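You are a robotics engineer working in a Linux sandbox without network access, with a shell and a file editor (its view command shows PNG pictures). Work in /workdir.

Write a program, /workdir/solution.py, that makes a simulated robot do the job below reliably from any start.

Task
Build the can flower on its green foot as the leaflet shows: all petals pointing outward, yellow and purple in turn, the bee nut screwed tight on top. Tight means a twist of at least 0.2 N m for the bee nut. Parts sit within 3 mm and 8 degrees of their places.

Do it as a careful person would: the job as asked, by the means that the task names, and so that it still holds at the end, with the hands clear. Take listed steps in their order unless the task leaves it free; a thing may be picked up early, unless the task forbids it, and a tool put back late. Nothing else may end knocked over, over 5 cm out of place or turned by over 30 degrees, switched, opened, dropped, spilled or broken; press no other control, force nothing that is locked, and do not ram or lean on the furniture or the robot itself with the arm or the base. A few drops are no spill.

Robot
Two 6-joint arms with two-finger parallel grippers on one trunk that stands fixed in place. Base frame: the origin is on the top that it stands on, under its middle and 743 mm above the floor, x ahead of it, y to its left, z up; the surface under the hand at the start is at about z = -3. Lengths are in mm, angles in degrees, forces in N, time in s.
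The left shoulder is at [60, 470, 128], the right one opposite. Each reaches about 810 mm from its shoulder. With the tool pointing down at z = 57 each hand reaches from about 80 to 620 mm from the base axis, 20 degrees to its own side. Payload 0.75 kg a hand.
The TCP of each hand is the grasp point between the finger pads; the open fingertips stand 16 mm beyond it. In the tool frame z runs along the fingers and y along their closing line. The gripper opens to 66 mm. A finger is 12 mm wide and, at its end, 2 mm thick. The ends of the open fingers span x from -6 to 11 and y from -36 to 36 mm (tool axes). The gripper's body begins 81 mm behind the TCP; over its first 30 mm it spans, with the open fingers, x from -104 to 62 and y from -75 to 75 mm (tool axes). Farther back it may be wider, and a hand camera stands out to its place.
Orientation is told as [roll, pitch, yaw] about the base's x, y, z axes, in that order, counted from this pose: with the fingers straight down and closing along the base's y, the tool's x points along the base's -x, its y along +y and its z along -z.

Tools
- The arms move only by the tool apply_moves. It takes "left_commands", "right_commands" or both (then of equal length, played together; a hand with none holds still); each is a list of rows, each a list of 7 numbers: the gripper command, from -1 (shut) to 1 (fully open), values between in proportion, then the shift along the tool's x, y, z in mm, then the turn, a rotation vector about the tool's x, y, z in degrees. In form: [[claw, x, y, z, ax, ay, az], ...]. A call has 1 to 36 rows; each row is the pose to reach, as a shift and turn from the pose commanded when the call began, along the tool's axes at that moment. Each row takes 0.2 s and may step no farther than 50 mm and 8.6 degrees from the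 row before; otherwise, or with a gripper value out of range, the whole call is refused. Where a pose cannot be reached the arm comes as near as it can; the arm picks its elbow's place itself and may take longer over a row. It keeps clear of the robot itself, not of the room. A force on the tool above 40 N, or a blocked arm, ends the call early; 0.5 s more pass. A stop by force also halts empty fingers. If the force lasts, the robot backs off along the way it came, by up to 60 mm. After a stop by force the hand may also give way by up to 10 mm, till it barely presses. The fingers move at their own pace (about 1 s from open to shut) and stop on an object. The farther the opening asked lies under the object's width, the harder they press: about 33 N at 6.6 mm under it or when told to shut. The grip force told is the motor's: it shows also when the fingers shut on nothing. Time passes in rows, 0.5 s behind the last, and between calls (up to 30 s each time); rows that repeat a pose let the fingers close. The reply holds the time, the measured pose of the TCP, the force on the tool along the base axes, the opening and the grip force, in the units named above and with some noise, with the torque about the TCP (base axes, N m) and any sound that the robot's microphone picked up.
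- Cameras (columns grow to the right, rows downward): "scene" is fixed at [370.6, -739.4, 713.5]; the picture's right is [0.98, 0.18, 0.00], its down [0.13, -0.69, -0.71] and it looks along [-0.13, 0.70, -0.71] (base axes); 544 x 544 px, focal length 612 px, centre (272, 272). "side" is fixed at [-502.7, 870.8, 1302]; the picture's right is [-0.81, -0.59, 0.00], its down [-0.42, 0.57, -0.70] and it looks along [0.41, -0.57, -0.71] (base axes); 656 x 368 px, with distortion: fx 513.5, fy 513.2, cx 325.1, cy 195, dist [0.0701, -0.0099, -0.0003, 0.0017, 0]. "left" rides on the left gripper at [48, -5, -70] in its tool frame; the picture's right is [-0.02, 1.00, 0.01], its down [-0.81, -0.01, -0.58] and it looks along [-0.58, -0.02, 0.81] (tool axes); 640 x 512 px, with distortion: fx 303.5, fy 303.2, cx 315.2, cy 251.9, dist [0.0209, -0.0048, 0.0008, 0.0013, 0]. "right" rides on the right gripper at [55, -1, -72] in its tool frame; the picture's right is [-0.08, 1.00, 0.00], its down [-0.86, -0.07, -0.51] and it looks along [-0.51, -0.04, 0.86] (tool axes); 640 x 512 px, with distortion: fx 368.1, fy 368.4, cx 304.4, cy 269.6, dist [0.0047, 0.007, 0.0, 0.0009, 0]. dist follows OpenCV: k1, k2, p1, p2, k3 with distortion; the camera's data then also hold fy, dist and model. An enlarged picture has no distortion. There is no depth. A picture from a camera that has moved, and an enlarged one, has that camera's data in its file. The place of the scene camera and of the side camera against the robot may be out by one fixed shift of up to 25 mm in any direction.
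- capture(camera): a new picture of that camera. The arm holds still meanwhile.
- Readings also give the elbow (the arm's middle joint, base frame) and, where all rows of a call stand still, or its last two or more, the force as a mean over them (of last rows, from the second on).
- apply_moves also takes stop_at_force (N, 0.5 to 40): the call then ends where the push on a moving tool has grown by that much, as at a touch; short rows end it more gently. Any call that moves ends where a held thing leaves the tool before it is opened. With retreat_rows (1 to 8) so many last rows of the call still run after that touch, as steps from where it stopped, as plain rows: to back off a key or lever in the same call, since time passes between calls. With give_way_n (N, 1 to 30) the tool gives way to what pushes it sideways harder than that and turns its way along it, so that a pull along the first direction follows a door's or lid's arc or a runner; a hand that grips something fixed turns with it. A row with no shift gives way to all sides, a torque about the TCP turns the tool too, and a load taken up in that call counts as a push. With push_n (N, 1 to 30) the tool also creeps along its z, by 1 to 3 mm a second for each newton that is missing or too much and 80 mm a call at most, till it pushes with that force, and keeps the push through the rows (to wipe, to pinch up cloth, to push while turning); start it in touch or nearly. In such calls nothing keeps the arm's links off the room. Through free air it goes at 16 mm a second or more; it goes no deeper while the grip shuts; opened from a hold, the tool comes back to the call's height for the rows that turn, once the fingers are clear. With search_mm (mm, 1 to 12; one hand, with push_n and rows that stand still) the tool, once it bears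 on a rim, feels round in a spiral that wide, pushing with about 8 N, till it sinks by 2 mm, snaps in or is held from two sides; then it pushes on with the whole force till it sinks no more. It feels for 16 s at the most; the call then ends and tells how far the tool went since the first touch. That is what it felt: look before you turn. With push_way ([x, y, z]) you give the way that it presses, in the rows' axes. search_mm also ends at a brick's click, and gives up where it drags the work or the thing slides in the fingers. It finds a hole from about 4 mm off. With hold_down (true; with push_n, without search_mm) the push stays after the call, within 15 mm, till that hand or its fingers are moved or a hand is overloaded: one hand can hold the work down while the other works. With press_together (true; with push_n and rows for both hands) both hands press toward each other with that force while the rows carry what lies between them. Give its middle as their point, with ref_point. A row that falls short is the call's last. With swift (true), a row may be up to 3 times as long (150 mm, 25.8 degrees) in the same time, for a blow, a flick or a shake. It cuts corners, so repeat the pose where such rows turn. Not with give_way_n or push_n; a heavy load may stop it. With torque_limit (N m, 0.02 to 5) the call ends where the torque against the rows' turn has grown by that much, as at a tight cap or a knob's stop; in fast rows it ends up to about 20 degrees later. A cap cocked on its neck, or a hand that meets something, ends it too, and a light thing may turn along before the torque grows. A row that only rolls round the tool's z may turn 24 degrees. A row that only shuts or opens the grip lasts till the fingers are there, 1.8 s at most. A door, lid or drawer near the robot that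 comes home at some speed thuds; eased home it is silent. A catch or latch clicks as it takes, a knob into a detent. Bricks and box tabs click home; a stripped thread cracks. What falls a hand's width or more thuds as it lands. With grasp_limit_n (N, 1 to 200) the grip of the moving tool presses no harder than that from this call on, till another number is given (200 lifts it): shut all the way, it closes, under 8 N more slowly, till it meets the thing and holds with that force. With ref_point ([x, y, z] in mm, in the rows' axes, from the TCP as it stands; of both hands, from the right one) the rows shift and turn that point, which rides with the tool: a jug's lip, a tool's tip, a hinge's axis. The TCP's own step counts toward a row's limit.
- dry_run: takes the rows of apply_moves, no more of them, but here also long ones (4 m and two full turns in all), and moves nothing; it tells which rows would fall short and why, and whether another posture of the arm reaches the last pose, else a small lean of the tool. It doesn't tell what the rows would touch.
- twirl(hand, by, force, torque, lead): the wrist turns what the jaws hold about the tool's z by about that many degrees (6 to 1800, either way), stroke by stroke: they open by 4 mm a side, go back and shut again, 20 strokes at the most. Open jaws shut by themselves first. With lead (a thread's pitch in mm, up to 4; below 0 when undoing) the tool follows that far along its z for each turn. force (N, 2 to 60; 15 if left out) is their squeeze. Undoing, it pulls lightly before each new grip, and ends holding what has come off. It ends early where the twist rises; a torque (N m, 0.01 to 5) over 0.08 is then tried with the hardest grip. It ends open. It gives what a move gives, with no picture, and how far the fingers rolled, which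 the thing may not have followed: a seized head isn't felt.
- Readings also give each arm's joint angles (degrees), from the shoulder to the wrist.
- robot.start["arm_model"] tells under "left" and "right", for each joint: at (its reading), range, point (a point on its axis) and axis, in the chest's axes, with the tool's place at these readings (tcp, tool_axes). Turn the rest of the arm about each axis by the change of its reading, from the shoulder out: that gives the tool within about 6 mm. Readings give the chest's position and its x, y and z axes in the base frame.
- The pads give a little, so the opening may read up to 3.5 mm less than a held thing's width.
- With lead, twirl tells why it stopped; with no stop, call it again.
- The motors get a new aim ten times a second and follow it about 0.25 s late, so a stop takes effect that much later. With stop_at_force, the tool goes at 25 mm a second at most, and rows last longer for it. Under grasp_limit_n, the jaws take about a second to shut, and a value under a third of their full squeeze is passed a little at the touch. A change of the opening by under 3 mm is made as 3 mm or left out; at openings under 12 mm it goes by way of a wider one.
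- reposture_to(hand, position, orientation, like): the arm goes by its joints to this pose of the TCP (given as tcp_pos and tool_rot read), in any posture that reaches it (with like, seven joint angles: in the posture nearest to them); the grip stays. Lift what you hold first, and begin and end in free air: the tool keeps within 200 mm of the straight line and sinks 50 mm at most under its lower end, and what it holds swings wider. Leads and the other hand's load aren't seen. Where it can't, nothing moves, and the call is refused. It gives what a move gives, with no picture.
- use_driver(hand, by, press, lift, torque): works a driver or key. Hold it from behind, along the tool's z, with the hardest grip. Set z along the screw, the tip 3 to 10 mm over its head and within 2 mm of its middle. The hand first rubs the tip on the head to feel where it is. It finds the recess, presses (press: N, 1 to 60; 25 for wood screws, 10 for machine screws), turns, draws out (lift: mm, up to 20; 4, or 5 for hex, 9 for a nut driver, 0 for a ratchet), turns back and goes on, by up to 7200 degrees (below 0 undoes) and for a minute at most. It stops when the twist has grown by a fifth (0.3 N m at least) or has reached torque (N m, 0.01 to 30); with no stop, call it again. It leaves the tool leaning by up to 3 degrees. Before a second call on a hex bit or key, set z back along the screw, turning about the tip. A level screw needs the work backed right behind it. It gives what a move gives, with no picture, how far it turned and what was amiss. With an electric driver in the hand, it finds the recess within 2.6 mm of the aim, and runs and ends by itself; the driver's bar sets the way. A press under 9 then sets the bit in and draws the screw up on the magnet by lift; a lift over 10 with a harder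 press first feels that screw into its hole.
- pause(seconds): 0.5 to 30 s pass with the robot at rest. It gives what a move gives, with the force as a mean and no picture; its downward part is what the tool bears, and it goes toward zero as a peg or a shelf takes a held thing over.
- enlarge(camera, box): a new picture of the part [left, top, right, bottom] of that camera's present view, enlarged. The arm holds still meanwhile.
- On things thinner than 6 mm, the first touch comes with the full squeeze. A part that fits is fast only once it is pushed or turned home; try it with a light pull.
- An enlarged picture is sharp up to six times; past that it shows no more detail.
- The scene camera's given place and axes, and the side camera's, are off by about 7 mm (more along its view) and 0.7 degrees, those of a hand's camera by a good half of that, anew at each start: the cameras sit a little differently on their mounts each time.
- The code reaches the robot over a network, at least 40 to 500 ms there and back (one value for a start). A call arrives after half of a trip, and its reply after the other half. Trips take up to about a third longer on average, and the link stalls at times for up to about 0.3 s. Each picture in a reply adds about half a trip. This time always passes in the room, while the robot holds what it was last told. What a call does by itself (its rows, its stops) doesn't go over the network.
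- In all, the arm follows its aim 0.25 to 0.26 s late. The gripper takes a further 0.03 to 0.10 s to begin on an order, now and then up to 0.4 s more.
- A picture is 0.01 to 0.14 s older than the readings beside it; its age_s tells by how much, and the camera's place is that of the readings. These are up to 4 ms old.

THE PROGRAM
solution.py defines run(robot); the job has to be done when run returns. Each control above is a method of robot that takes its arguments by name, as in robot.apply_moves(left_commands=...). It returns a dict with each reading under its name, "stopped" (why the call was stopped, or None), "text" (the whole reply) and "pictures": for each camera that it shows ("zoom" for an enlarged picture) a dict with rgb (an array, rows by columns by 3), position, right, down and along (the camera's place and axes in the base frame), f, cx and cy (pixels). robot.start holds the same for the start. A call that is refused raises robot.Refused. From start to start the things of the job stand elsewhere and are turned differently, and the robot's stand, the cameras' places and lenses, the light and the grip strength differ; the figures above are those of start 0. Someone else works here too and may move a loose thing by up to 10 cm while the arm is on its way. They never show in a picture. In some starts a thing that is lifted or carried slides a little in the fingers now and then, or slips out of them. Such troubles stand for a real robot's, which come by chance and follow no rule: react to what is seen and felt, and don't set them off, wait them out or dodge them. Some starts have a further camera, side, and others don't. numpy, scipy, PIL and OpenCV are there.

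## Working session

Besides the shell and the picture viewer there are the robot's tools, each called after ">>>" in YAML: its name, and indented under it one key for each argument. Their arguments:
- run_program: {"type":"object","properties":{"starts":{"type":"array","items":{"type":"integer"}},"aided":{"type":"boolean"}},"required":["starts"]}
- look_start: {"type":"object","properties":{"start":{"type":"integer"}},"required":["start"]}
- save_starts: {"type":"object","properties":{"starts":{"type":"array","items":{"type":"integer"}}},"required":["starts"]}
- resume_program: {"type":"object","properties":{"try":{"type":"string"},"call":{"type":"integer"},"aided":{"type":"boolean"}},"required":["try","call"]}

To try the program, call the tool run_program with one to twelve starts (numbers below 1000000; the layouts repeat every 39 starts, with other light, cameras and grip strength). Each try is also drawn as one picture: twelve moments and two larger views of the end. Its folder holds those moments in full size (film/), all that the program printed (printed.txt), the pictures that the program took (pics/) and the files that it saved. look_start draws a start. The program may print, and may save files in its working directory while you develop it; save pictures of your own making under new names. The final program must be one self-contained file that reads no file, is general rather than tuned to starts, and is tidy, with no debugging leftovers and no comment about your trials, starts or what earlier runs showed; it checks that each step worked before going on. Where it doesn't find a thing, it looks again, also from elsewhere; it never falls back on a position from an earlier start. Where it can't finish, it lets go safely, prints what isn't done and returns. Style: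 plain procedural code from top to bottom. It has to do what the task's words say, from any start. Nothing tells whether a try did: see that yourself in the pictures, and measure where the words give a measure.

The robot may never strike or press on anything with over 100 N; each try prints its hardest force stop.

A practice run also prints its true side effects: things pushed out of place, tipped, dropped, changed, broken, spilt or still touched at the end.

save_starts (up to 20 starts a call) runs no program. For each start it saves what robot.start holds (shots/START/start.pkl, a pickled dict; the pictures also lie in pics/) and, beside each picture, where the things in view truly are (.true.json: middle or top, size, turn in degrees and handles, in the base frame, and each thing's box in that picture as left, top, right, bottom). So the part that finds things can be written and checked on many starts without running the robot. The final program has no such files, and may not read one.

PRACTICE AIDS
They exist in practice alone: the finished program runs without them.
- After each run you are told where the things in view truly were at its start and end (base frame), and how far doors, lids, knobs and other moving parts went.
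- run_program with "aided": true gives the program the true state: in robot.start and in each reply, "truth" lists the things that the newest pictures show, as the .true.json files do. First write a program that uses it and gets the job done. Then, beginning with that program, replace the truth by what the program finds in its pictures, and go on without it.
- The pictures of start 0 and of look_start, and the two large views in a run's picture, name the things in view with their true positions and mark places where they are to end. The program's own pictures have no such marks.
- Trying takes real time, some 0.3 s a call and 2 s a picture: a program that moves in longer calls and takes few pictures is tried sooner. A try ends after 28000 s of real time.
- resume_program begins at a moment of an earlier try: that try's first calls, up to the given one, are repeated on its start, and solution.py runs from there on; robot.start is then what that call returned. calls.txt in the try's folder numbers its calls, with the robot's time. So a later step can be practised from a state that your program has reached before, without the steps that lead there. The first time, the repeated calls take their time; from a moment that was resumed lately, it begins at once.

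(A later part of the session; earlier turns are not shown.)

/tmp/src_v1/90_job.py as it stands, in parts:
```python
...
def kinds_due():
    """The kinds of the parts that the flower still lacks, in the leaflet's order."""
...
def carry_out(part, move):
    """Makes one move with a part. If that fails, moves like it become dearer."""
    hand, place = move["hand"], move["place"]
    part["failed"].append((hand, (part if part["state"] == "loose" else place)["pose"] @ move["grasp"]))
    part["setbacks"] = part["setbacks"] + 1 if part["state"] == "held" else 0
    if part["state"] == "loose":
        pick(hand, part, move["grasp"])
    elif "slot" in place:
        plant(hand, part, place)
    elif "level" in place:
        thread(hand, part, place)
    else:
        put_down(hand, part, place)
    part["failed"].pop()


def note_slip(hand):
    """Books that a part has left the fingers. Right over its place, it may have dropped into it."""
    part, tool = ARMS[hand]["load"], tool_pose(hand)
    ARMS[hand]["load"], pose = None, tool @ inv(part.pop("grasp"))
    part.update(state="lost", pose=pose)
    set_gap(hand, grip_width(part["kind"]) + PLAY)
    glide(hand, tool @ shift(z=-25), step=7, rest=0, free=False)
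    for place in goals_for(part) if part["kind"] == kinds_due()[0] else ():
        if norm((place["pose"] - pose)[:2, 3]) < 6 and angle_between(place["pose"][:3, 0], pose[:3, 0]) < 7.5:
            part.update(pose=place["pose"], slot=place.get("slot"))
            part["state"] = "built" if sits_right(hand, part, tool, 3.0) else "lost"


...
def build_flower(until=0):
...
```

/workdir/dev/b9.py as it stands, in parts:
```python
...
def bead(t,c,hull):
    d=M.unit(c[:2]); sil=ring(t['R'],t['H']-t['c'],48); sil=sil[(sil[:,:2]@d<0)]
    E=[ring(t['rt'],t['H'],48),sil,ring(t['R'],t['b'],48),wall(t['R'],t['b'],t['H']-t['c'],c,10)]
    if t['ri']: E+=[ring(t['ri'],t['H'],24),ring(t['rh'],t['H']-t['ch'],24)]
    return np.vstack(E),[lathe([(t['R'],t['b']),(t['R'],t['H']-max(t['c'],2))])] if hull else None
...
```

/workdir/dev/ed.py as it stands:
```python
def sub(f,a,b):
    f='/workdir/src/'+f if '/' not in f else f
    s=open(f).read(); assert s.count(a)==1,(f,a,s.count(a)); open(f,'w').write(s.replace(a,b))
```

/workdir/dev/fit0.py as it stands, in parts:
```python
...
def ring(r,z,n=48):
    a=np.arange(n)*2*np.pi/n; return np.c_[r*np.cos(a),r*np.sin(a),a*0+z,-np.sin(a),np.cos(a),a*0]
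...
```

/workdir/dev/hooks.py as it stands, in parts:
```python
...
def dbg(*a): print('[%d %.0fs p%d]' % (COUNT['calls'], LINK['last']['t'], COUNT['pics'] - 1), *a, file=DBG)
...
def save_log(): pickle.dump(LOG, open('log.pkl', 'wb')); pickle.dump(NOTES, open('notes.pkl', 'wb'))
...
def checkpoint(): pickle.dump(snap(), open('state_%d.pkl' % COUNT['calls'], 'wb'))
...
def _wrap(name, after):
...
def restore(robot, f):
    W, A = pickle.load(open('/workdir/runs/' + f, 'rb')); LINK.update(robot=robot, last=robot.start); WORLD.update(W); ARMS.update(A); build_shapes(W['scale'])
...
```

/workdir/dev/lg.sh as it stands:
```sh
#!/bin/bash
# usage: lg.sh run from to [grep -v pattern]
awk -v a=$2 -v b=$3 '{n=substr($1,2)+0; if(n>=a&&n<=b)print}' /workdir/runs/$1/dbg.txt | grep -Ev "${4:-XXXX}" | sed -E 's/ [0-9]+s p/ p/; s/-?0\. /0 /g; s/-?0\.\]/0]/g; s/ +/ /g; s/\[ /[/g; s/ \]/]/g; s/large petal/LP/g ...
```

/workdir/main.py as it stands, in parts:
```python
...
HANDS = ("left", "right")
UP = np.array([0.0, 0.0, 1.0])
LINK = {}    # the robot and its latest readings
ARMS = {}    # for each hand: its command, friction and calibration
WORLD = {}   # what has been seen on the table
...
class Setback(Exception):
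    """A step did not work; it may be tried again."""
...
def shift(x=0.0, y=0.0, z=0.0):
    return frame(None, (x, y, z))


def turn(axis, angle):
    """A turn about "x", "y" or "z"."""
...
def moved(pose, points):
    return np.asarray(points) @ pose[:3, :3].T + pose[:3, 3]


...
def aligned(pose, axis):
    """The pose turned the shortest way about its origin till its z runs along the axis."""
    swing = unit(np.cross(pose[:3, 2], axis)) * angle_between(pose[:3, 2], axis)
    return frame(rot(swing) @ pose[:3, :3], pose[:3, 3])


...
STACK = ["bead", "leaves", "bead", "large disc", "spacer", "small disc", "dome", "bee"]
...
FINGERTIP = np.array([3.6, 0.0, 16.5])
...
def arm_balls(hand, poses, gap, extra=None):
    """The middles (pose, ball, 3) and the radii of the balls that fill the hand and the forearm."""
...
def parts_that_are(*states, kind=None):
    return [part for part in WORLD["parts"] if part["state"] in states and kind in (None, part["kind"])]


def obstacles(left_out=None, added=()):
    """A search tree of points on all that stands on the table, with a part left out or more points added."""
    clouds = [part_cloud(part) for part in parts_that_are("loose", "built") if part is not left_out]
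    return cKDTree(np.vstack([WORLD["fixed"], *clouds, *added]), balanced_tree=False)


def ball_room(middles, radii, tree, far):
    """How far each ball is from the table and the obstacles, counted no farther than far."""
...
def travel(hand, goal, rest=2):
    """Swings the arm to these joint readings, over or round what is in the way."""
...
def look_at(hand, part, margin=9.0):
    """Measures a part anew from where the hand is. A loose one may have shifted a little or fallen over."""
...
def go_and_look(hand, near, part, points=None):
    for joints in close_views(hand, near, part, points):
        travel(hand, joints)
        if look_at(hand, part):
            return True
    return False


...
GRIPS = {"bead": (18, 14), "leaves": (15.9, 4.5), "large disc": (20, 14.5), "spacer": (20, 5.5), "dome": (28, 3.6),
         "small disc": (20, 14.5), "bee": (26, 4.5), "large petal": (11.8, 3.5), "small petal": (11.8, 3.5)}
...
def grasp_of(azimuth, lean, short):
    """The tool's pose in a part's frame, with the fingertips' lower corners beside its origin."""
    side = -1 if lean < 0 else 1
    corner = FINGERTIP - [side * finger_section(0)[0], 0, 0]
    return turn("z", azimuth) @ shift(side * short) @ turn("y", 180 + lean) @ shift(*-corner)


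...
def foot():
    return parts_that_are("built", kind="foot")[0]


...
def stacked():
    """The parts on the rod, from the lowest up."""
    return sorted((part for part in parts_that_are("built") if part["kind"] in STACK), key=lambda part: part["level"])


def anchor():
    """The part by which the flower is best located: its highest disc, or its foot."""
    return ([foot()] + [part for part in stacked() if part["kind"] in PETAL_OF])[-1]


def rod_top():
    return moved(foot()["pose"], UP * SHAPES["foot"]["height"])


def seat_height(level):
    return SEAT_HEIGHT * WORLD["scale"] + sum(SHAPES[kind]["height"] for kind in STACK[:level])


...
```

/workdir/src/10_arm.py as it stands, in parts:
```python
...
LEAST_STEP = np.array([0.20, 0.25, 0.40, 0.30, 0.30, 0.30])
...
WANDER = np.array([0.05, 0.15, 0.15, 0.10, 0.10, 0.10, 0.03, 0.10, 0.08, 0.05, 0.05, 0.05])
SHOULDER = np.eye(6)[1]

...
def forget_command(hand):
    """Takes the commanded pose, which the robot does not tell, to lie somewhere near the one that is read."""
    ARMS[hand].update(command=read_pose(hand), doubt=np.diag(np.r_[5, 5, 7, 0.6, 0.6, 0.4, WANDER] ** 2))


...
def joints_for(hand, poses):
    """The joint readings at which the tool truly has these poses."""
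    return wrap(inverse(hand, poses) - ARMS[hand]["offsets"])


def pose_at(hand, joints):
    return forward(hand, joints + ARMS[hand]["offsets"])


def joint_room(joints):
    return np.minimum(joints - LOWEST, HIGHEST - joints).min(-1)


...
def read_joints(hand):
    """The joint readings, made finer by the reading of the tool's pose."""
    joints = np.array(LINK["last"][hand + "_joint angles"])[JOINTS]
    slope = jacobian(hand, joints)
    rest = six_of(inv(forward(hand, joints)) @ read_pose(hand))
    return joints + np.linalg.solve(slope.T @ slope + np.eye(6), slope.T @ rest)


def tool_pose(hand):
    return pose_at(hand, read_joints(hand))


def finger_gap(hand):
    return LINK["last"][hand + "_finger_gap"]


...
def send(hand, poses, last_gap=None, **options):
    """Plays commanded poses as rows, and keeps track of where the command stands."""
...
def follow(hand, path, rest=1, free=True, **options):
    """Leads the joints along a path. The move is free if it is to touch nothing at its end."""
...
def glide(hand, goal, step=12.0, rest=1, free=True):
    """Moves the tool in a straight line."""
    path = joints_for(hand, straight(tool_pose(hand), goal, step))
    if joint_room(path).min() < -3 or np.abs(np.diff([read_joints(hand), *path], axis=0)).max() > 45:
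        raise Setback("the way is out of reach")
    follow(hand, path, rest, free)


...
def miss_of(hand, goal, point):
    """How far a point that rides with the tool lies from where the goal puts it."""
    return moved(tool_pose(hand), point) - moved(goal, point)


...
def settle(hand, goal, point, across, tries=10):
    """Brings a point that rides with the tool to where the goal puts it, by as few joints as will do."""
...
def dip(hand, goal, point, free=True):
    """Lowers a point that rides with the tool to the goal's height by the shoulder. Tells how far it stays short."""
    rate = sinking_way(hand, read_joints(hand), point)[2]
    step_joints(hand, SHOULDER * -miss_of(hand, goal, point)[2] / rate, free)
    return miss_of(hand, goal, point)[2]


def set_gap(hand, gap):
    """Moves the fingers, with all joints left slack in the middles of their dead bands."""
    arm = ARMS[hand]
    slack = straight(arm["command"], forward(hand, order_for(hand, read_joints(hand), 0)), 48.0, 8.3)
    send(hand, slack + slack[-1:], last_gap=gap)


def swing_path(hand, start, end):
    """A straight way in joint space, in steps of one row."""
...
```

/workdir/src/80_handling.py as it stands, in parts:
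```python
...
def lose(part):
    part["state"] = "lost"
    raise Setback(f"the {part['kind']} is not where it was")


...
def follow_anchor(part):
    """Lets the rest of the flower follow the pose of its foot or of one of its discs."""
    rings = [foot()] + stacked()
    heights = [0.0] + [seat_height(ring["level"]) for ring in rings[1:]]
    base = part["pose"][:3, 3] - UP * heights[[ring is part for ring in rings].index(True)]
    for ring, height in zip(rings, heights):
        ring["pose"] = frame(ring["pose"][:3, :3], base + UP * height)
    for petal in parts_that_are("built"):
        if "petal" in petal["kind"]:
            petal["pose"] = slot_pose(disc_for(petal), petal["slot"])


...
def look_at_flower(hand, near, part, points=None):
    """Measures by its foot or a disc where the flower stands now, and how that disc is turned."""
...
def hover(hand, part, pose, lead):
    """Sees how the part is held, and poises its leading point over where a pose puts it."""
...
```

```bash
cd /workdir
cat src/50_fitting.py src/65_looking.py
```

```text
# ---------------------------------------------------------------- finding a part's pose in a picture

GOOD_FIT = 0.55


def facing_edges(shape, eye):
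    """Which edge samples show from this place in the part's frame, unless something is in front."""
    edges = shape["edges"]
    first, second = (np.einsum("ij,ij->i", eye - edges[:, :3], edges[:, i:i + 3]) > 0 for i in (6, 9))
    return np.flatnonzero(np.where(edges[:, 12] < 0, first & second, (first != second) | (first & (edges[:, 12] > 0))))


def behind(points, eye, planes, margin=0.0):
    """Which points a convex solid hides from the eye."""
    slope = (eye - points) @ planes[:, :3].T
    crossing = (margin - points @ planes[:, :3].T - planes[:, 3]) / np.where(slope == 0, 1e-9, slope)
    return np.where(slope < 0, crossing, 0).max(1, initial=0) < np.where(slope >= 0, crossing, 1).min(1, initial=1)


def hand_screens(hand, gap, part=None):
    """What the hand and its load put in the camera's way, as (pose, planes) in the tool frame."""
    screens, load = [(np.eye(4), planes_of(corners)) for corners in finger_solids(gap)], ARMS[hand]["load"]
    if load and load is not part:
        screens += [(inv(load["grasp"]), planes) for planes in SHAPES[load["kind"]]["planes"]]
    return screens


def part_screens(place, part=None):
    return [(near["pose"], planes) for near in parts_that_are("loose", "built")
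            if near is not part and norm((middle_of(near) - place)[:2]) < 100
            for planes in SHAPES[near["kind"]]["planes"]]


def screens_in(picture, place, part=None):
    tool = pose_at(picture["hand"], picture["joints"])
    return [(tool @ pose, planes) for pose, planes in hand_screens(picture["hand"], picture["gap"], part)] + \
        part_screens(place, part)


def unscreened(points, eye, screens, margin=0.3):
    free = np.ones(len(points), bool)
    for pose, planes in screens:
        back = inv(pose)
        free[free] = ~behind(moved(back, points[free]), moved(back, eye), planes, margin)
    return free


def middle_of(part):
    return moved(part["pose"], SHAPES[part["kind"]]["middle"])


def seen_edges(picture, kind, pose, screens):
    """The edge samples that the picture shows, and their share of those that face the camera."""
    shape, camera = SHAPES[kind], camera_of(picture)
    eye = moved(inv(pose), camera[:3, 3])
    chosen = facing_edges(shape, eye)
    for piece, planes in enumerate(shape["planes"]):
        chosen = chosen[(shape["edges piece"][chosen] == piece) | ~behind(shape["edges"][chosen, :3], eye, planes, -0.05)]
    points = moved(pose, shape["edges"][chosen, :3])
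    shown = inside(picture, pixels(picture, moved(inv(camera), points))) & unscreened(points, camera[:3, 3], screens)
    return shape["edges"][chosen[shown]], shown.sum() / max(len(shown), 1)


def drawn_edges(picture, local, edges):
    """The pixels of edge samples, and the edges' normals in the picture."""
    spots = pixels(picture, moved(local, edges[:, :3]))
    ways = unit(pixels(picture, moved(local, edges[:, :3] + 0.1 * edges[:, 3:6])) - spots)
    return spots, ways[:, ::-1] * [-1, 1]


def contrasts(picture, spots, normals, reach):
    """The strength of an edge of the right direction at each offset along the normals."""
    step = max(0.5, reach / 20)
    offsets = np.arange(-int(reach / step) - 2, int(reach / step) + 3) * step
    grid = spots[:, None] + normals[:, None] * offsets[:, None]
    left, middle, right = (cv2.remap(picture["rgb"], np.float32(grid + side * normals[:, None, ::-1] * [-1.5, 1.5]),
                                     None, cv2.INTER_LINEAR, borderMode=cv2.BORDER_REPLICATE) for side in (-1, 0, 1))
    mean = (left + middle + right) / 3
    across = norm(mean[:, 2:] - mean[:, :-2], axis=2) / min(2 * step, 3)
    return offsets[1:-1], np.maximum(across - norm(left - right, axis=2)[:, 1:-1] / 3, 0)


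def nearest_edges(picture, spots, normals, reach):
    """How far along each normal the picture's edge lies, and whether there is one."""
    offsets, strength = contrasts(picture, spots, normals, reach)
    before, at, after = strength[:, :-2], strength[:, 1:-1], strength[:, 2:]
    peaks = at * (at >= before) * (at > after) * (at > 1.5)
    best = np.arange(len(spots)), (np.sqrt(peaks) * np.exp(-1.2 * (offsets[1:-1] / reach) ** 2)).argmax(1)
    fine = 0.5 * (before - after)[best] / np.minimum((before - 2 * at + after)[best], -1e-6)
    return offsets[1:-1][best[1]] + np.clip(fine, -1, 1) * (offsets[1] - offsets[0]), peaks[best] > 0


def edge_slopes(picture, local, edges, normals):
    """How many pixels each edge moves for a shift or a turn in the part's own frame."""
    points = moved(local, edges[:, :3])
    pull = np.c_[normals, -(normals * points[:, :2]).sum(1) / points[:, 2]] * picture["focal"] / points[:, 2:]
    pull = pull @ local[:3, :3]
    return np.c_[pull, np.radians(np.cross(edges[:, :3], pull))]


def slide_onto_edges(picture, local, edges, reach, depth):
    """Shifts a pose in the camera's frame to where most of its edges meet edges of the picture."""
    spots, normals = drawn_edges(picture, local, edges)
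    ray = moved(local, edges[:, :3]).mean(0)
    per_mm = picture["focal"] / ray[2]
    steps = np.linspace(-reach, reach, 2 * int(min(reach * per_mm / 1.5, 12)) + 3)
    shifts = np.array(list(itertools.product(steps, steps, np.linspace(-depth, depth, 5))))
    shifts = shifts * [1, 1, 0] + shifts[:, 2:] * unit(ray)
    travels = shifts @ local[:3, :3] @ edge_slopes(picture, local, edges, normals)[:, :3].T
    offsets, strength = contrasts(picture, spots, normals, np.abs(travels).max())
    strength = cv2.GaussianBlur(strength / (strength + 8), (3, 1), 0.6)
    cells = np.round((travels - offsets[0]) / (offsets[1] - offsets[0])).astype(int)
    return shift(*shifts[strength[np.arange(len(edges)), cells].sum(1).argmax()]) @ local


def fit_pose(picture, kind, pose, screens=(), reach=2.0, slack=(8.0, 8.0)):
    """Fits a part's edges to the picture. Slack tells how many mm and degrees the given pose may be off."""
    camera = camera_of(picture)
    prior = local = inv(camera) @ pose
    stiffness = np.diag(np.repeat(slack, 6 // len(slack)) ** -2.0)
    per_mm = picture["focal"] / max(moved(local, SHAPES[kind]["middle"])[2], 40)
    widest = max(3.0, per_mm * min(reach, SHAPES[kind]["radius"] / 20))
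    for turn_number, window in enumerate([*np.geomspace(widest, 2.5, 7), 2.5, 2.5]):
        if turn_number % 4 == 0:
            edges, shown = seen_edges(picture, kind, camera @ local, screens)
            if len(edges) < 20:
                return dict(kind=kind, pose=pose, score=0.0, shown=0.0)
        if turn_number == 0:
            local = slide_onto_edges(picture, local, edges[::1 + len(edges) // 160], reach, slack[0] / 2)
        spots, normals = drawn_edges(picture, local, edges)
        gaps, found = nearest_edges(picture, spots, normals, window)
        slopes, step = edge_slopes(picture, local, edges, normals), np.zeros(6)
        for width in window / np.array([1, 2, 3.5]):
            weights = found / (1 + ((gaps - slopes @ step) / width) ** 2) ** 2 * 1200 / len(edges) / window ** 2
            knowledge = slopes.T @ (slopes * weights[:, None])
            step = np.linalg.solve(knowledge + stiffness, slopes.T @ (weights * gaps) + stiffness @ six_of(inv(local) @ prior))
        local = local @ nudge(step)
    score = np.mean(found & (np.abs(gaps - slopes @ step) < max(0.8, 0.1 * per_mm)))
    return dict(kind=kind, pose=camera @ local, local=local, score=score, shown=shown, hand=picture["hand"],
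                joints=picture["joints"], scale=WORLD["scale"], doubt=inv(knowledge + stiffness))


def paint_share(picture, sighting, colour):
    """The share of a part's painted surface that shows this colour, glare left out."""
    shape, local = SHAPES[sighting["kind"]], sighting["local"]
    skin, eye = shape["skin"][shape["painted"]], inv(local)[:3, 3]
    skin = skin[np.einsum("ij,ij->i", unit(eye - skin[:, :3]), skin[:, 3:]) > 0.3]
    spots = pixels(picture, moved(local, skin[:, :3]))
    spots = spots[inside(picture, spots) & ~values_at(finger_mask(picture), spots)]
    right = values_at(colour_mask(picture, colour), spots)
    glare = ~right & (values_at(picture["rgb"], spots).max(1, initial=0) > 205) & (values_at(tones(picture)[1], spots) < 0.3)
    return right.sum() / (3 + np.sum(~glare))


def turned_rests(kind, rests):
    """The given poses, each turned about the vertical in fine steps."""
    period, step = SHAPES[kind]["period"], min(20.0, 300 / SHAPES[kind]["radius"])
    return [turn("z", angle) @ rest for rest in rests
            for angle in np.arange(0, max(period, 1) if abs(rest[2, 2]) > 0.9999 else 360, step)]


def likely_poses(picture, kind, patch, place, rests, count):
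    """The best of the given ways to lie near a place, by coarse edges and by a patch of the part's colour."""
    shape, camera = SHAPES[kind], camera_of(picture)
    back = inv(camera)
    cell = max(0.5, shape["radius"] / 42)
    shrink = min(1.0, moved(back, place)[2] / picture["focal"] / cell)
    small = dict(focal=picture["focal"] * shrink, centre=(picture["centre"] + 0.5) * shrink - 0.5)
    corner = pixels(small, moved(back, place)) - 64
    small["centre"] = small["centre"] - corner
    rgb, paint = (cv2.warpAffine(cv2.resize(image, None, fx=shrink, fy=shrink, interpolation=cv2.INTER_AREA),
                                 np.c_[np.eye(2), -corner], (128, 128), borderMode=cv2.BORDER_REPLICATE)
                  for image in (picture["rgb"], np.float32(patch)))
    slope = (cv2.Sobel(rgb, -1, 1, 0) + 1j * cv2.Sobel(rgb, -1, 0, 1)) / 8
    grain = (slope ** 2).sum(2) / ((np.abs(slope) ** 2).sum(2) + 60)
    waves = np.fft.fftfreq(128) ** 2
    grain, paint = np.fft.fft2(grain) * np.exp(-16 * (waves + waves[:, None])), np.fft.fft2(paint)
    skin, ranked = shape["skin"][shape["painted"]], []
    for rest in rests:
        local = back @ shift(*(place - moved(rest, shape["middle"]))[:2], WORLD["table"]) @ rest
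        eye = inv(local)[:3, 3]
        spots, normals = drawn_edges(small, local, shape["edges"][facing_edges(shape, eye)])
        facing = np.maximum(np.einsum("ij,ij->i", unit(eye - skin[:, :3]), skin[:, 3:]), 0)
        match = 0
        for seen, where, weights in ((grain, spots, (normals @ [1, 1j]) ** 2 / len(spots)),
                                     (paint, pixels(small, moved(local, skin[:, :3])), 0.3 * facing / facing.sum())):
            pattern = np.zeros((128, 128), np.complex64)
            np.add.at(pattern, tuple(np.round(where[:, ::-1]).astype(int).T % 128), weights)
            match = match + seen * np.fft.fft2(pattern).conj()
        match = np.fft.ifft2(match).real
        way = wrap(np.array(np.unravel_index(match.argmax(), match.shape))[::-1], 128)
        middle = moved(camera @ local, shape["middle"])
        target = on_level(picture, pixels(picture, moved(back, middle)) + way / shrink, middle[2] - WORLD["table"])[0]
        ranked.append((match.max(), shift(*target - middle) @ camera @ local))
    chosen = []
    for _, pose in sorted(ranked, key=lambda entry: -entry[0]):
        if len(chosen) < count and all(np.trace(pose[:3, :3].T @ taken[:3, :3]) < 2.94 for taken in chosen):
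            chosen.append(pose)
    return chosen


def best_fit(picture, kind, colour, poses, part=None, **options):
    """The best fit from these poses, if it is good and the part has its colour."""
    screens, best = screens_in(picture, poses[0][:3, 3], part), None
    for pose in poses:
        sighting = fit_pose(picture, kind, pose, screens, **options)
        if 0.33 < sighting["score"]:
            again = fit_pose(picture, kind, sighting["pose"], screens, **dict(options, reach=1.2))
            sighting = again if again["score"] > sighting["score"] - 0.03 else sighting
        if sighting["score"] > (best["score"] if best else GOOD_FIT) and paint_share(picture, sighting, colour) > 0.35:
            best = dict(sighting, colour=colour)
            if best["score"] > 0.85:
                break
    return best


def ways_to_lie(kind, thorough):
    """The poses in which a part is looked for: the common ones, or the rare ones and any slant."""
    rests = SHAPES[kind]["rests"]
    if not thorough:
        return turned_rests(kind, rests.values() if "petal" in kind else [rests["upright"]])
    slants = [turn("y", pitch) @ turn("x", roll) for pitch in (-40, -12, 15) for roll in range(15, 360, 30)]
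    if "petal" not in kind:
        slants = [*list(rests.values())[1:], turn("x", 20)]
    return turned_rests(kind, [shift(z=-moved(pose, SHAPES[kind]["hull"])[:, 2].min()) @ pose for pose in slants])


# ---------------------------------------------------------------- looking at known parts, and for missing ones

LOOKING_GAP = 44.0


def best_views(hand, poses, costs, points, part=None):
    """Joint readings for up to three of the tool poses that are free, cheap and show the points well."""
    poses, mount, lens = np.array(poses), ARMS[hand]["mount"], ARMS[hand]["lens"]
    joints = joints_for(hand, poses)
    free = np.flatnonzero(joint_room(joints) > 2)
    if len(free):
        free = free[clearances(hand, poses[free], obstacles()) > 9]
    own, others = hand_screens(hand, coming_gap(hand)), part_screens(points.mean(0), part)
    ranked, views = [], []
    for i in sorted(free, key=lambda i: costs[i]):
        if len(ranked) > 24 and costs[i] > sorted(ranked)[8][0]:
            break
        camera = poses[i] @ mount
        shown = points[inside(lens, pixels(lens, moved(inv(camera), points)), 14)]
        shown = shown[unscreened(moved(inv(poses[i]), shown), mount[:3, 3], own, 2.0)]
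        ranked.append((costs[i] + 1 - unscreened(shown, camera[:3, 3], others).sum() / len(points), i))
    for _, i in sorted(ranked):
        if all(norm(poses[i, :3, 3] - poses[taken, :3, 3]) > 45 for taken in views):
            views.append(i)
    return list(joints[views[:3]])


def close_views(hand, near, part, points=None):
    """Views of a part from close by, with the tool turned nearly as it is in a given pose."""
    if points is None:
        skin = SHAPES[part["kind"]]["skin"]
        points = moved(part["pose"], skin[::1 + len(skin) // 50, :3])
    steps = np.array(list(itertools.product(range(-75, 26, 25), range(-140, 141, 35), (25, 45, 75, 110), (0, 18))))
    poses = [near @ turn("y", -tilt) @ shift(x, y, -back) for x, y, back, tilt in steps]
    views = best_views(hand, poses, norm(steps * [1.2, 1.2, 1, 3], axis=1) / 420, points, part)
    if not views:
        raise Setback(f"the {part['kind']} cannot be seen from there")
    return views


def overviews(hand, place):
    """Two views of the table round a place, from different sides."""
    place = np.r_[place[:2], WORLD["table"]]
    points = place + np.vstack([circle(radius, 0, 12) for radius in (25, 70, 115)])
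    away = bearing(place - ARMS[hand]["shoulder"])
    steps = np.array(list(itertools.product((12, 30, 48), range(0, 360, 45), (240, 310))))
    views = []
    for side in (-50, 50):
        poses = [shift(*place) @ turn("z", away + side) @ turn("y", 180 - tilt) @ turn("z", roll) @ shift(z=-distance)
                 @ turn("x", -10) @ inv(ARMS[hand]["mount"]) for tilt, roll, distance in steps]
        views += best_views(hand, poses, steps[:, 0] / 150, points)[:1]
    return views


def take_in(sighting):
    """Books a sighting: of a known part, or of one that is missing."""
    for part in parts_that_are("loose"):
        if same_part(part, sighting, 12):
            part["pose"] = levelled(part["kind"], sighting["pose"])
            return
    if (sighting["kind"], sighting["colour"]) in wanted():
        lost = [part for part in parts_that_are("lost", kind=sighting["kind"]) if part["colour"] == sighting["colour"]]
        if not lost:
            WORLD["parts"].append(new_part(sighting))
        (lost or WORLD["parts"])[-1].update(state="loose", pose=levelled(sighting["kind"], sighting["pose"]))


def levelled(kind, pose):
    """A round part that is seen nearly upright stands upright."""
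    return aligned(pose, UP) if "petal" not in kind and pose[2, 2] > 0.995 else pose


def search(kind):
    """Looks for the missing parts of a kind: where they were last seen, then all over the table."""
    looks = []
    for part in parts_that_are("lost", kind=kind):
        place = middle_of(part)
        hands = sorted(HANDS, key=lambda hand: norm(tool_pose(hand)[:3, 3] - place))
        looks += [(hand, joints) for hand in hands for joints in overviews(hand, place)]
    for change in ([0, -4, 0, 0, 0, 0], [12, -4, 0, 0, 0, 40], [-12, -4, 0, 0, 0, -40]):
        looks += [(hand, np.clip(joints + change, LOWEST, HIGHEST)) for hand, joints in itertools.product(HANDS, SURVEY)]
    for number, (hand, joints) in enumerate(looks):
        if all(sort[0] != kind for sort in wanted()):
            break
        if clearances(hand, [pose_at(hand, joints)], obstacles())[0] > 9:
            travel(hand, joints)
            if ARMS[hand]["gap"] < FULL_GAP:
                set_gap(hand, FULL_GAP)
            for sighting in look_round(hand, thorough=number > 0)[1]:
                take_in(sighting)
    return all(sort[0] != kind for sort in wanted())


def look_at(hand, part, margin=9.0):
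    """Measures a part anew from where the hand is. A loose one may have shifted a little or fallen over."""
    kind, colour = part["kind"], part["colour"]
    picture = zoom_on(hand, moved(part["pose"], SHAPES[kind]["hull"]), margin)
    sighting = best_fit(picture, kind, colour, [part["pose"]], part, reach=3.0, slack=(3.0, 3.0))
    if not sighting or sighting["score"] < 0.72:
        rivals = [sighting, refind(picture, part)]
        if part["state"] == "loose":
            free = ~parts_mask(picture, [near for near in parts_that_are("loose", "built") if near is not part])
            paint = patches(colour_mask(picture, colour) & free & grown(parts_mask(picture, [part]), 40), 200)
            rivals += [recognise(picture, kind, colour, patch, False, part) for patch in paint[:1]]
        sighting = max(filter(None, rivals), key=lambda rival: rival["score"], default=None)
    if not sighting or sighting["shown"] < 0.2:
        return False
    part["pose"] = twisted_like(kind, sighting["pose"], part["pose"])
    if kind == "foot":
        ray = part["pose"][:3, 3] - camera_of(picture)[:3, 3]
        part["pose"] = shift(*ray * (WORLD["table"] - part["pose"][2, 3]) / ray[2]) @ part["pose"]
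    if part["state"] == "loose" or kind not in PETAL_OF:
        part["pose"] = levelled(kind, part["pose"])
    return True


def go_and_look(hand, near, part, points=None):
    for joints in close_views(hand, near, part, points):
        travel(hand, joints)
        if look_at(hand, part):
            return True
    return False


def look_in_hand(hand):
    """Measures how the part lies between the fingers."""
    part, tool = ARMS[hand]["load"], tool_pose(hand)
    kind, pose = part["kind"], tool @ inv(part["grasp"])
    picture = zoom_on(hand, moved(pose, SHAPES[kind]["hull"]), 6.0)
    sighting = best_fit(picture, kind, part["colour"], [pose], part, reach=2.5, slack=(2.0, 4.0))
    if not sighting or sighting["score"] < 0.75:
        tip = tool @ shift(*FINGERTIP)
        poses = [tip @ turn(axis, angle) @ inv(tip) @ pose
                 for axis, angles in (("y", (0, -7, 7, -14, 14, -22, 22, -32, 32)), ("x", (-8, 8)), ("z", (-8, 8)))
                 for angle in angles]
        rivals = [sighting, best_fit(picture, kind, part["colour"], poses, part, reach=5.0, slack=(4.0, 8.0))]
        sighting = max(filter(None, rivals), key=lambda rival: rival["score"], default=None)
    if sighting:
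        part["grasp"] = inv(twisted_like(kind, sighting["pose"], pose)) @ pose_at(hand, picture["joints"])
    return bool(sighting)
```

```bash
cd /workdir && dev/lg.sh 029_start22 0 52 | cut -c1-150 | head -60
```

```text
[0 p-1] 0.0 l az 30 lean -0 steps 1
[3 p0] look_at bee T [0.88/1.00] [0 0 -0.5] [-0.2 0 0]
[6 p0] settle 1.5 1 [1.4 -0.9 -0.6] [1.1 0.9 -0.9]
[10 p0] settle 0.8 3 [1.4 0.7 -1.4] [-0.4 -0.7 0.3]
[11 p0] dip 4.3 [-0.1 -0.8 0.7]
[14 p1] in_hand T [0.81/0.62] gap 24.1 [-0.1 -0.3 -0.1] [-0.1 -2.5 0]
[14 p1] [-280 -610]
[16 p2] look_at small disc T [0.95/0.21] [-1.7 0.4 0.5] [0 -0.3 0]
[18 p3] in_hand T [0.81/0.59] gap 24.1 [-0.1 0 0.3] [0 0.3 0]
[23 p3] settle 0.5 4 [-1.6 0.9 0.5] [0.2 0.1 1.2]
[24 p3] dip push 9.7 [-0.5 -0.4 0.9]
[25 p4] in_hand T [0.75/0.68, 0.76/0.60] gap 24.1 [-0.3 -0.1 0] [0.2 -1.7 0]
[25 p4] nut [-0.5 -0.1 -0.6]
[26 p4] dip push 2.4 [-0.5 -0.4 2.4]
[27 p5] in_hand T [0.75/0.66] gap 24.1 [0.2 0 -0.4] [0 0 0]
[27 p5] nut [-0.4 -0.2 -0.3]
[28 p5] dip push 3.9 [-0.5 -0.5 3.9]
[29 p6] in_hand T [0.71/0.67, 0.84/0.60] gap 24.1 [-0.2 0 0.4] [-0.1 0.1 0]
[29 p6] nut [-0.5 -0.2 -0.7]
[30 p6] turned [0.3 0 -1.5] roll -0.4 0.06 24.1
[31 p6] dip push -3.0 [0 0 -2.9]
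[31 p6] pulled [0.3 0 -1.4] roll -0.0 0.0 24.1
[33 p7] in_hand T [0.82/1.00] gap 33.1 [0.1 0 -0.7] [0 -1.3 0]
[33 p7] nut [0.1 0.3 -0.9]
[34 p7] back [-0.1 -1.8 -1.1] roll 0.1 -0.03 33.1
[36 p7] turned [0.7 -1.1 -2.4] roll -0.3 0.07 23.8
[38 p8] in_hand T [0.80/1.00] gap 33.9 [-0.9 -0.3 -0.7] [0.2 -2.3 0]
[38 p8] nut [0.1 -0.3 -1.7]
[39 p8] back [-0.8 1. -2.3] roll 0.1 0.01 33.9
[41 p8] turned [1.2 -0.6 -2.7] roll -0.4 0.06 23.8
[43 p9] in_hand T [0.73/1.00, 0.77/1.00] gap 32.8 [1.5 -0.4 0.4] [0.3 -1.7 0]
[43 p9] nut [2.6 -1.2 -3.2]
[44 p9] back [-1.8 -0.3 -4.1] roll -0.0 -0.02 32.8
[46 p9] turned [3.7 2.7 -3.6] roll -0.5 0.02 24.1
[48 p10] in_hand T [0.83/1.00] gap 33.1 [-0.6 -1.6 0.6] [-0.3 -1.6 0]
[48 p10] nut [5.3 5.1 -4.2]
[49 p10] back [1.7 0.3 -1.4] roll 0.4 -0.02 33.6
[51 p10] turned [7. 2.4 -2.8] roll -0.4 0.05 22.9
```

```bash
cd /workdir && cat > src/85_nut.py <<'E'
# ---------------------------------------------------------------- the bee nut

NUT_HEIGHT, NUT_GAP, BEE_WIDTH = 12.0, 36.0, 20.5
# Twists in N m as the wrist reads them. That counts its friction too, so it has to show twice what is asked.
SEATED, TIGHT = 0.12, 0.42


def stroke_for(hand, grasp, top):
    """The longest run of yaws, clockwise, through which the hand can turn the nut on a rod with this top."""
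    yaws, tree, free = np.arange(0, -720, -10), obstacles(), True
    for rise in (14, -9):
        tools = np.array([shift(*top + UP * rise) @ turn("z", yaw) @ grasp for yaw in yaws])
        joints = joints_for(hand, tools)
        middles, radii = arm_balls(hand, tools, NUT_GAP)
        free &= (joint_room(joints) > 3) & (ball_room(middles, radii, tree, 12.0)[:, radii > 15].min(1) > 4)
    free[1:] &= np.abs(np.diff(joints, axis=0)).max(1) < 30
    return max((run[1:] for run in np.split(yaws, np.flatnonzero(~free))), key=len)


def press_down(hand, force):
    """Lets the fingertips bear straight down with this force, or a few newtons more."""
    joints = read_joints(hand)
    heights = np.array([moved(pose_at(hand, joints + step), FINGERTIP)[2] for step in np.eye(7, 6)])
    change = np.degrees(heights[6] - heights[:6]) / 1000 * force / STIFFNESS
    follow(hand, np.linspace(joints, joints + change, 2 + int(force / 6))[1:], rest=0, free=False)


def roll(hand, angle, off_axis=0.0):
    """Turns the tool clockwise about a line along its z, and keeps its press. Tells the twist that this takes."""
    axis = ARMS[hand]["command"] @ shift(off_axis)
    steps = np.linspace(0, angle, 2 + int(abs(angle) / 20))[1:]
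    send(hand, [axis @ turn("z", step) @ shift(-off_axis) for step in steps], swift=True)
    return LINK["last"][hand + "_ft_torque"][2]


def start_nut(hand, bee):
    """Sets the nut on the rod and turns it till it has caught, which a light pull tells."""
    yaws = stroke_for(hand, bee["grasp"], rod_top())
    if len(yaws) < 10:
        raise Setback("there is no room to turn the nut")
    look_at_flower(hand, shift(*rod_top()) @ turn("z", yaws[0]) @ bee["grasp"], anchor())
    mouth, point = hover(hand, bee, shift(*rod_top()) @ turn("z", yaws[0]), np.zeros(3))
    for depth in (1.5, 3.5):
        dip(hand, shift(z=-depth) @ mouth, point, free=False)
    start, rim = read_joints(hand), moved(tool_pose(hand), point)[2]
    path = joints_for(hand, [shift(*rod_top()[:2], rim - 2) @ turn("z", yaw) @ bee["grasp"] for yaw in yaws])
    path = start + (path - start) * (np.abs(path - start).max(0) > LEAST_STEP)
    follow(hand, path, free=False, swift=True)
    if dip(hand, shift(z=4) @ tool_pose(hand), point, free=False) > -2.6 or miss_of(hand, mouth, point)[2] > 2:
        follow(hand, path[::-2], free=False, swift=True)
        glide(hand, shift(z=14) @ tool_pose(hand), step=5)
        raise Setback("the nut has not caught")
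    bee.update(state="built", level=len(stacked()), pose=aligned(tool_pose(hand) @ inv(bee.pop("grasp")), UP), twist=0.0)
    bee["rise"], ARMS[hand]["load"] = (bee["pose"] - foot()["pose"])[2, 3] - seat_height(bee["level"]), None
    set_gap(hand, NUT_GAP)
    glide(hand, shift(z=30) @ tool_pose(hand), rest=0)


def look_at_nut(hand, bee):
    """Measures where the nut is on the rod, and so where the flower stands."""
    seen = look_at(hand, bee, 6.0) and bee["pose"][2, 2] > 0.999
    if seen:
        bee["rise"] = (bee["pose"] - foot()["pose"])[2, 3] - seat_height(bee["level"])
        follow_anchor(bee)
    return seen


def grip_nut(hand, bee, yaw, grasp):
    """Shuts the fingers, which stand open round the nut, on it."""
    goal = shift(*bee["pose"][:3, 3]) @ turn("z", yaw) @ grasp
    glide(hand, goal, step=4)
    settle(hand, goal, FINGERTIP, 0.7)
    if abs(miss_of(hand, goal, FINGERTIP)[2]) > 1.5:
        dip(hand, goal, FINGERTIP)
    set_gap(hand, 0)


def run_nut_down(hand, bee, yaws, grasp):
    """Turns the nut by its rim, stroke by stroke, till it meets the domed bead."""
    for _ in range(3600 // (yaws[0] - yaws[-1])):
        grip_nut(hand, bee, yaws[0], grasp)
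        start = read_joints(hand)
        press_down(hand, 1.0)
        count = 1 if bee["rise"] > 2.5 else len(yaws) // 5
        seated = any(roll(hand, (yaws[0] - yaws[-1]) / count) > SEATED for _ in range(count))
        set_gap(hand, NUT_GAP)
        joints = read_joints(hand)
        follow(hand, swing_path(hand, joints, np.r_[joints[:5], start[5]]), swift=True)
        if not look_at_nut(hand, bee):
            raise Setback("the nut is not seen")
        if seated and bee["rise"] < 3:
            return


def tighten(hand, bee, yaws):
    """Twists the nut home by its bee. The fingertips bear on its top, which keeps the foot from turning along."""
    grasp = shift(z=NUT_HEIGHT * WORLD["scale"] + 3) @ grasp_of(0, 0, 5.1)
    for yaw in yaws[:-9:6]:
        grip_nut(hand, bee, yaw, grasp)
        if finger_gap(hand) < BEE_WIDTH * WORLD["scale"]:
            dip(hand, shift(z=-4) @ tool_pose(hand), FINGERTIP, free=False)
            press_down(hand, 22.0)
            for _ in range(15):
                bee["twist"] = max(bee["twist"], roll(hand, 6, FINGERTIP[0]))
                if bee["twist"] >= TIGHT or finger_gap(hand) > BEE_WIDTH * WORLD["scale"] + 1:
                    break
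            return
        set_gap(hand, NUT_GAP)


def screw_nut(bee):
    grasp = shift(z=GRIPS["bee"][1] * WORLD["scale"]) @ grasp_of(0, 0, 1.5)
    hand = max(HANDS, key=lambda hand: len(stroke_for(hand, grasp, rod_top())) - norm(tool_pose(hand)[:3, 3] - rod_top()) / 80)
    yaws = stroke_for(hand, grasp, rod_top())
    if len(yaws) < 10:
        raise Setback("there is no room to turn the nut")
    ARMS[hand]["gap"] = NUT_GAP
    travel(hand, joints_for(hand, shift(*bee["pose"][:3, 3] + 30 * UP) @ turn("z", yaws[0]) @ grasp))
    if not look_at_nut(hand, bee):
        look_at_flower(hand, tool_pose(hand), anchor())
        if not go_and_look(hand, tool_pose(hand), bee) or bee["pose"][2, 2] < 0.999:
            lose(bee)
        raise Setback("the nut is not seen well")
    settle(hand, shift(*bee["pose"][:3, 3] + 30 * UP) @ turn("z", yaws[0]) @ grasp, FINGERTIP, 1.5)
    try:
        run_nut_down(hand, bee, yaws, grasp)
        tighten(hand, bee, yaws)
    finally:
        set_gap(hand, NUT_GAP)
        glide(hand, shift(z=35) @ tool_pose(hand), step=7, rest=0)


E
python3 - <<'E'
import sys; sys.path.insert(0,'dev')
from ed import sub
sub('10_arm.py','SHOULDER = np.eye(6)[1]','''STIFFNESS = np.array([0.65, 3.9, 3.4, 1.15, 0.55, 0.15])  # N m for each degree
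SHOULDER = np.eye(6)[1]''')
sub('80_handling.py','''[seat_height(ring["level"]) for ring in rings[1:]]''','''[seat_height(ring["level"]) + ring.get("rise", 0) for ring in rings[1:]]''')
sub('90_job.py','''    elif "level" in place:
''','''    elif "level" in place and part["kind"] == "bee":
        start_nut(hand, part)
    elif "level" in place:
''')
sub('90_job.py','''slot=place.get("slot"))''','''slot=place.get("slot"), level=place.get("level"))''')
E
cat >> dev/hooks.py <<'E'
def _ro(hand, angle, *a, **k):
    r = yield
    b = [p for p in WORLD['parts'] if p['kind'] == 'bee'][0]
    dbg('    roll', round(angle), 'T', r, (moved(tool_pose(hand), [a[0] if a else 0, 0, 16.5]) - b['pose'][:3, 3]).round(1), 'Fz', LINK['last'][hand + '_ft_force'][2], 'gap', finger_gap(hand), 'rise %.1f' % b.get('rise', 0))
_wrap('roll', _ro)
def _ti(*a):
    checkpoint(); r = yield
_wrap('tighten', _ti)
E
cat > dev/e15.py <<'E'
def run(robot):
    try:
        restore(robot,'017_start22/state_926.pkl')
        for h in HANDS: ARMS[h].update(friction=np.zeros(12),shake=0); forget_command(h)
        for p in WORLD['parts']: p.setdefault('set aside',0)
        for i,p in enumerate(sorted((p for p in parts_that_are('built') if p['kind'] in STACK),key=lambda p:p['pose'][2,3])): p['level']=i
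        bee=parts_that_are('loose',kind='bee')[0]
        build_flower(); screw_nut(bee); print(bee['twist'])
    finally: save_log(); print(kinds_due(),COUNT,round(time.time()-T0),round(time.process_time()))
E
dev/use.sh e15
```

```text
(no output)
```

>>> resume_program:
  try: "017_start22"
  call: 926

```text
start 22: the program crashed; ended at 1235 s after 88 calls; force stops 0; side effects: none; picture: runs/033_start22/film.png
truly, at the start (base frame, mm): flower foot middle [348.0, 81.0, 72.0], turned 180.0 degrees; long stem bead middle [177.0, 193.0, 9.0], turned 70.0 degrees; pair of leaves middle [431.0, 27.0, 4.0], turned -102.0 degrees; long stem bead middle [222.0, 236.0, 9.0], turned -11.0 degrees; large slotted disc middle [403.0, 206.0, 9.0], turned -129.0 degrees; spacer bead middle [320.0, 349.0, 5.0], turned -154.0 degrees; small slotted disc middle [350.0, -85.0, 9.0], turned -140.0 degrees; domed bead middle [454.0, -87.0, 4.0], turned -46.0 degrees; large petal middle [249.0, 11.0, 0.0], turned 81.0 degrees; large petal middle [340.0, -288.0, 12.0], turned -52.0 degrees; large petal middle [141.0, 26.0, 0.0], turned 90.0 degrees; large petal middle [139.0, -241.0, 0.0], turned -149.0 degrees; large petal middle [228.0, -287.0, 8.0], turned -164.0 degrees; large petal middle [133.0, -118.0, 0.0], turned -153.0 degrees; small petal middle [80.0, 167.0, 9.0], turned -32.0 degrees; small petal middle [529.0, 355.0, 9.0], turned -8.0 degrees
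truly, at the end (base frame, mm): flower foot middle [339.0, 79.0, 72.0], turned 164.0 degrees; pair of leaves middle [339.0, 79.0, 43.0], turned 164.0 degrees; long stem bead middle [339.0, 79.0, 26.0], turned -54.0 degrees; large slotted disc middle [339.0, 79.0, 80.0], turned 108.0 degrees; small slotted disc middle [339.0, 78.0, 115.0], turned -151.0 degrees; domed bead middle [339.0, 78.0, 131.0], turned -42.0 degrees; large petal middle [368.0, 119.0, 89.0], turned 29.0 degrees; large petal middle [281.0, 90.0, 83.0], turned 169.0 degrees; large petal middle [299.0, 34.0, 83.0], turned -132.0 degrees; large petal middle [321.0, 136.0, 83.0], turned 108.0 degrees; large petal middle [398.0, 66.0, 83.0], turned -12.0 degrees; large petal middle [358.0, 22.0, 83.0], turned -72.0 degrees; small petal middle [379.0, 101.0, 116.0], turned 29.0 degrees; small petal middle [379.0, 55.0, 116.0], turned -30.0 degrees; small petal middle [339.0, 33.0, 116.0], turned -91.0 degrees; small petal middle [300.0, 56.0, 116.0], turned -150.0 degrees
[] {'calls': 88, 'pics': 10} 565 3
Traceback (most recent call last):
  File "solution.py", line 2271, in run
    build_flower(); screw_nut(bee); print(bee['twist'])
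                    ~~~~~~~~~^^^^^
  File "solution.py", line 2041, in screw_nut
    run_nut_down(hand, bee, yaws, grasp)
    ~~~~~~~~~~~~^^^^^^^^^^^^^^^^^^^^^^^^
  File "solution.py", line 2000, in run_nut_down
    seated = any(roll(hand, (yaws[0] - yaws[-1]) / count) > SEATED for _ in range(count))
  File "solution.py", line 2000, in <genexpr>
    seated = any(roll(hand, (yaws[0] - yaws[-1]) / count) > SEATED for _ in range(count))
                 ~~~~^^^^^^^^^^^^^^^^^^^^^^^^^^^^^^^^^^^^
  File "solution.py", line 2200, in g
    try: r = f(*a, **k)
             ~^^^^^^^^^
  File "solution.py", line 1947, in roll
    send(hand, [axis @ turn("z", step) @ shift(-off_axis) for step in steps], swift=True)
    ~~~~^^^^^^^^^^^^^^^^^^^^^^^^^^^^^^^^^^^^^^^^^^^^^^^^^^^^^^^^^^^^^^^^^^^^^^^^^^^^^^^^^
  File "solution.py", line 237, in send
    raise Setback(reply["stopped"] or "the arm fell short")
<run_path>.Setback: stopped in row 3 (left hand): the held thing left the tool; the commanded pose is now the measured one
```

```bash
cd /workdir && dev/lg.sh 033_start22 0 152 | cut -c1-150 | head -80
```

```text
[0 p-1] MOVE bee brass loose [170 120 0] tilt 0 0.0 l az 30 lean -0 steps 1 
[3 p0] look_at bee T [0.78/1.00] [0 0.1 -0.5] [-0.2 0 0]
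[6 p0] settle 1.5 1 [2. -1. -0.5] [0.7 -0.3 -0.4]
[7 p0] settle 0.8 0 [0.5 -0.3 -0.8] 
[8 p0] dip 3.2 [1.2 -1.4 -0.1]
[11 p1] in_hand T [0.79/0.62] gap 24.1 [-0.1 -0.2 0.2] [-0.2 -2.4 0]
[11 p1] MOVE bee brass held [170 120 0] tilt 0 0.0 l az 30 lean 3 steps 1 
[13 p2] look_at small disc T [0.95/0.21] [-1.6 0.4 0.4] [-0.1 -0.1 0]
[15 p3] in_hand T [0.83/0.59] gap 24.1 [-0.1 -0.1 0.2] [0.3 0.1 0]
[20 p3] settle 0.5 4 [-1.5 -2.4 -0.8] [0.1 0.4 0]
[21 p3] dip push 8.5 [-0.2 0.1 1.]
[22 p3] dip push 3.0 [-0.2 0.2 3.1]
[24 p3] dip push -4.0 [-0.1 0 -4.]
[28 p4] look_at bee T [0.79/1.00] [-0.3 -0.1 0.6] [0 0 0]
[28 p4] settle 1.5 0 [0.6 0.7 -0.3] 
[30 p4] settle 0.7 1 [1.8 0.9 -0.5] [0.6 0.3 -0.4]
[33 p4] roll 330 T 0.05 [-0.2 -0.1 2.3] Fz 6.7 gap 23.8 rise 7.0
[36 p5] look_at bee T [0.73/1.00] [0.1 -0.2 -1.5] [0 0 0]
[38 p5] settle 0.7 1 [1.4 0.2 2.2] [-0.1 0.1 -0.3]
[41 p5] roll 330 T 0.04 [-0.4 0.1 2.2] Fz 6.7 gap 23.8 rise 5.6
[44 p6] look_at bee T [0.71/1.00, 0.86/1.00] [-0.5 0.2 -1.1] [0 0 0]
[48 p6] settle 0.7 3 [0.7 0.8 -1.4] [0 0.2 -0.3]
[51 p6] roll 330 T 0.0 [-1.6 0.1 2.4] Fz 10.6 gap 24.1 rise 4.5
[54 p7] look_at bee T [0.77/1.00] [-1.1 0 -0.7] [0 0 0]
[58 p7] settle 0.7 3 [-0.1 1.1 0.4] [0.4 0 0.2]
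[61 p7] roll 330 T 0.05 [-0.5 0.2 3.] Fz 1.0 gap 23.8 rise 3.8
[64 p8] look_at bee T [0.74/1.00] [-0.1 -0.7 -1.] [0 0 0]
[66 p8] settle 0.7 1 [1.6 0.4 0.1] [-0.2 0.1 0.4]
[69 p8] roll 330 T 0.02 [-1.8 0.7 3.] Fz 6.8 gap 23.8 rise 2.7
[72 p9] look_at bee T [0.77/1.00] [-1.6 0.1 -1.4] [0 0 0]
[78 p9] settle 0.7 5 [0.1 1.6 0.2] [-0.1 0.3 -0.1]
[81 p9] roll 55 T 0.04 [-1.5 0.6 3.3] Fz 6.1 gap 24.1 rise 1.3
[82 p9] roll 55 T 0.06 [-1.7 1.1 3.1] Fz 3.6 gap 24.1 rise 1.3
[83 p9] roll 55 T 0.03 [-1.4 1.9 2.6] Fz 6.7 gap 24.1 rise 1.3
[84 p9] roll 55 T 0.01 [-0.8 2. 2.5] Fz 2.0 gap 24.1 rise 1.3
[85 p9] roll 55 T 0.08 [1.8 2.3 2.] Fz 4.5 gap 23.5 rise 1.3
[86 p9] STOPPED apply_moves stopped in row 3 (left hand): the held thing left the tool; the commanded pose is now the measured one
[86 p9] roll 55 T stopped in row 3 (left hand): the held thing left the tool; the commanded pose is now the measured one [1.6 -2.1 4.6] Fz 3.3 gap 0.0
```

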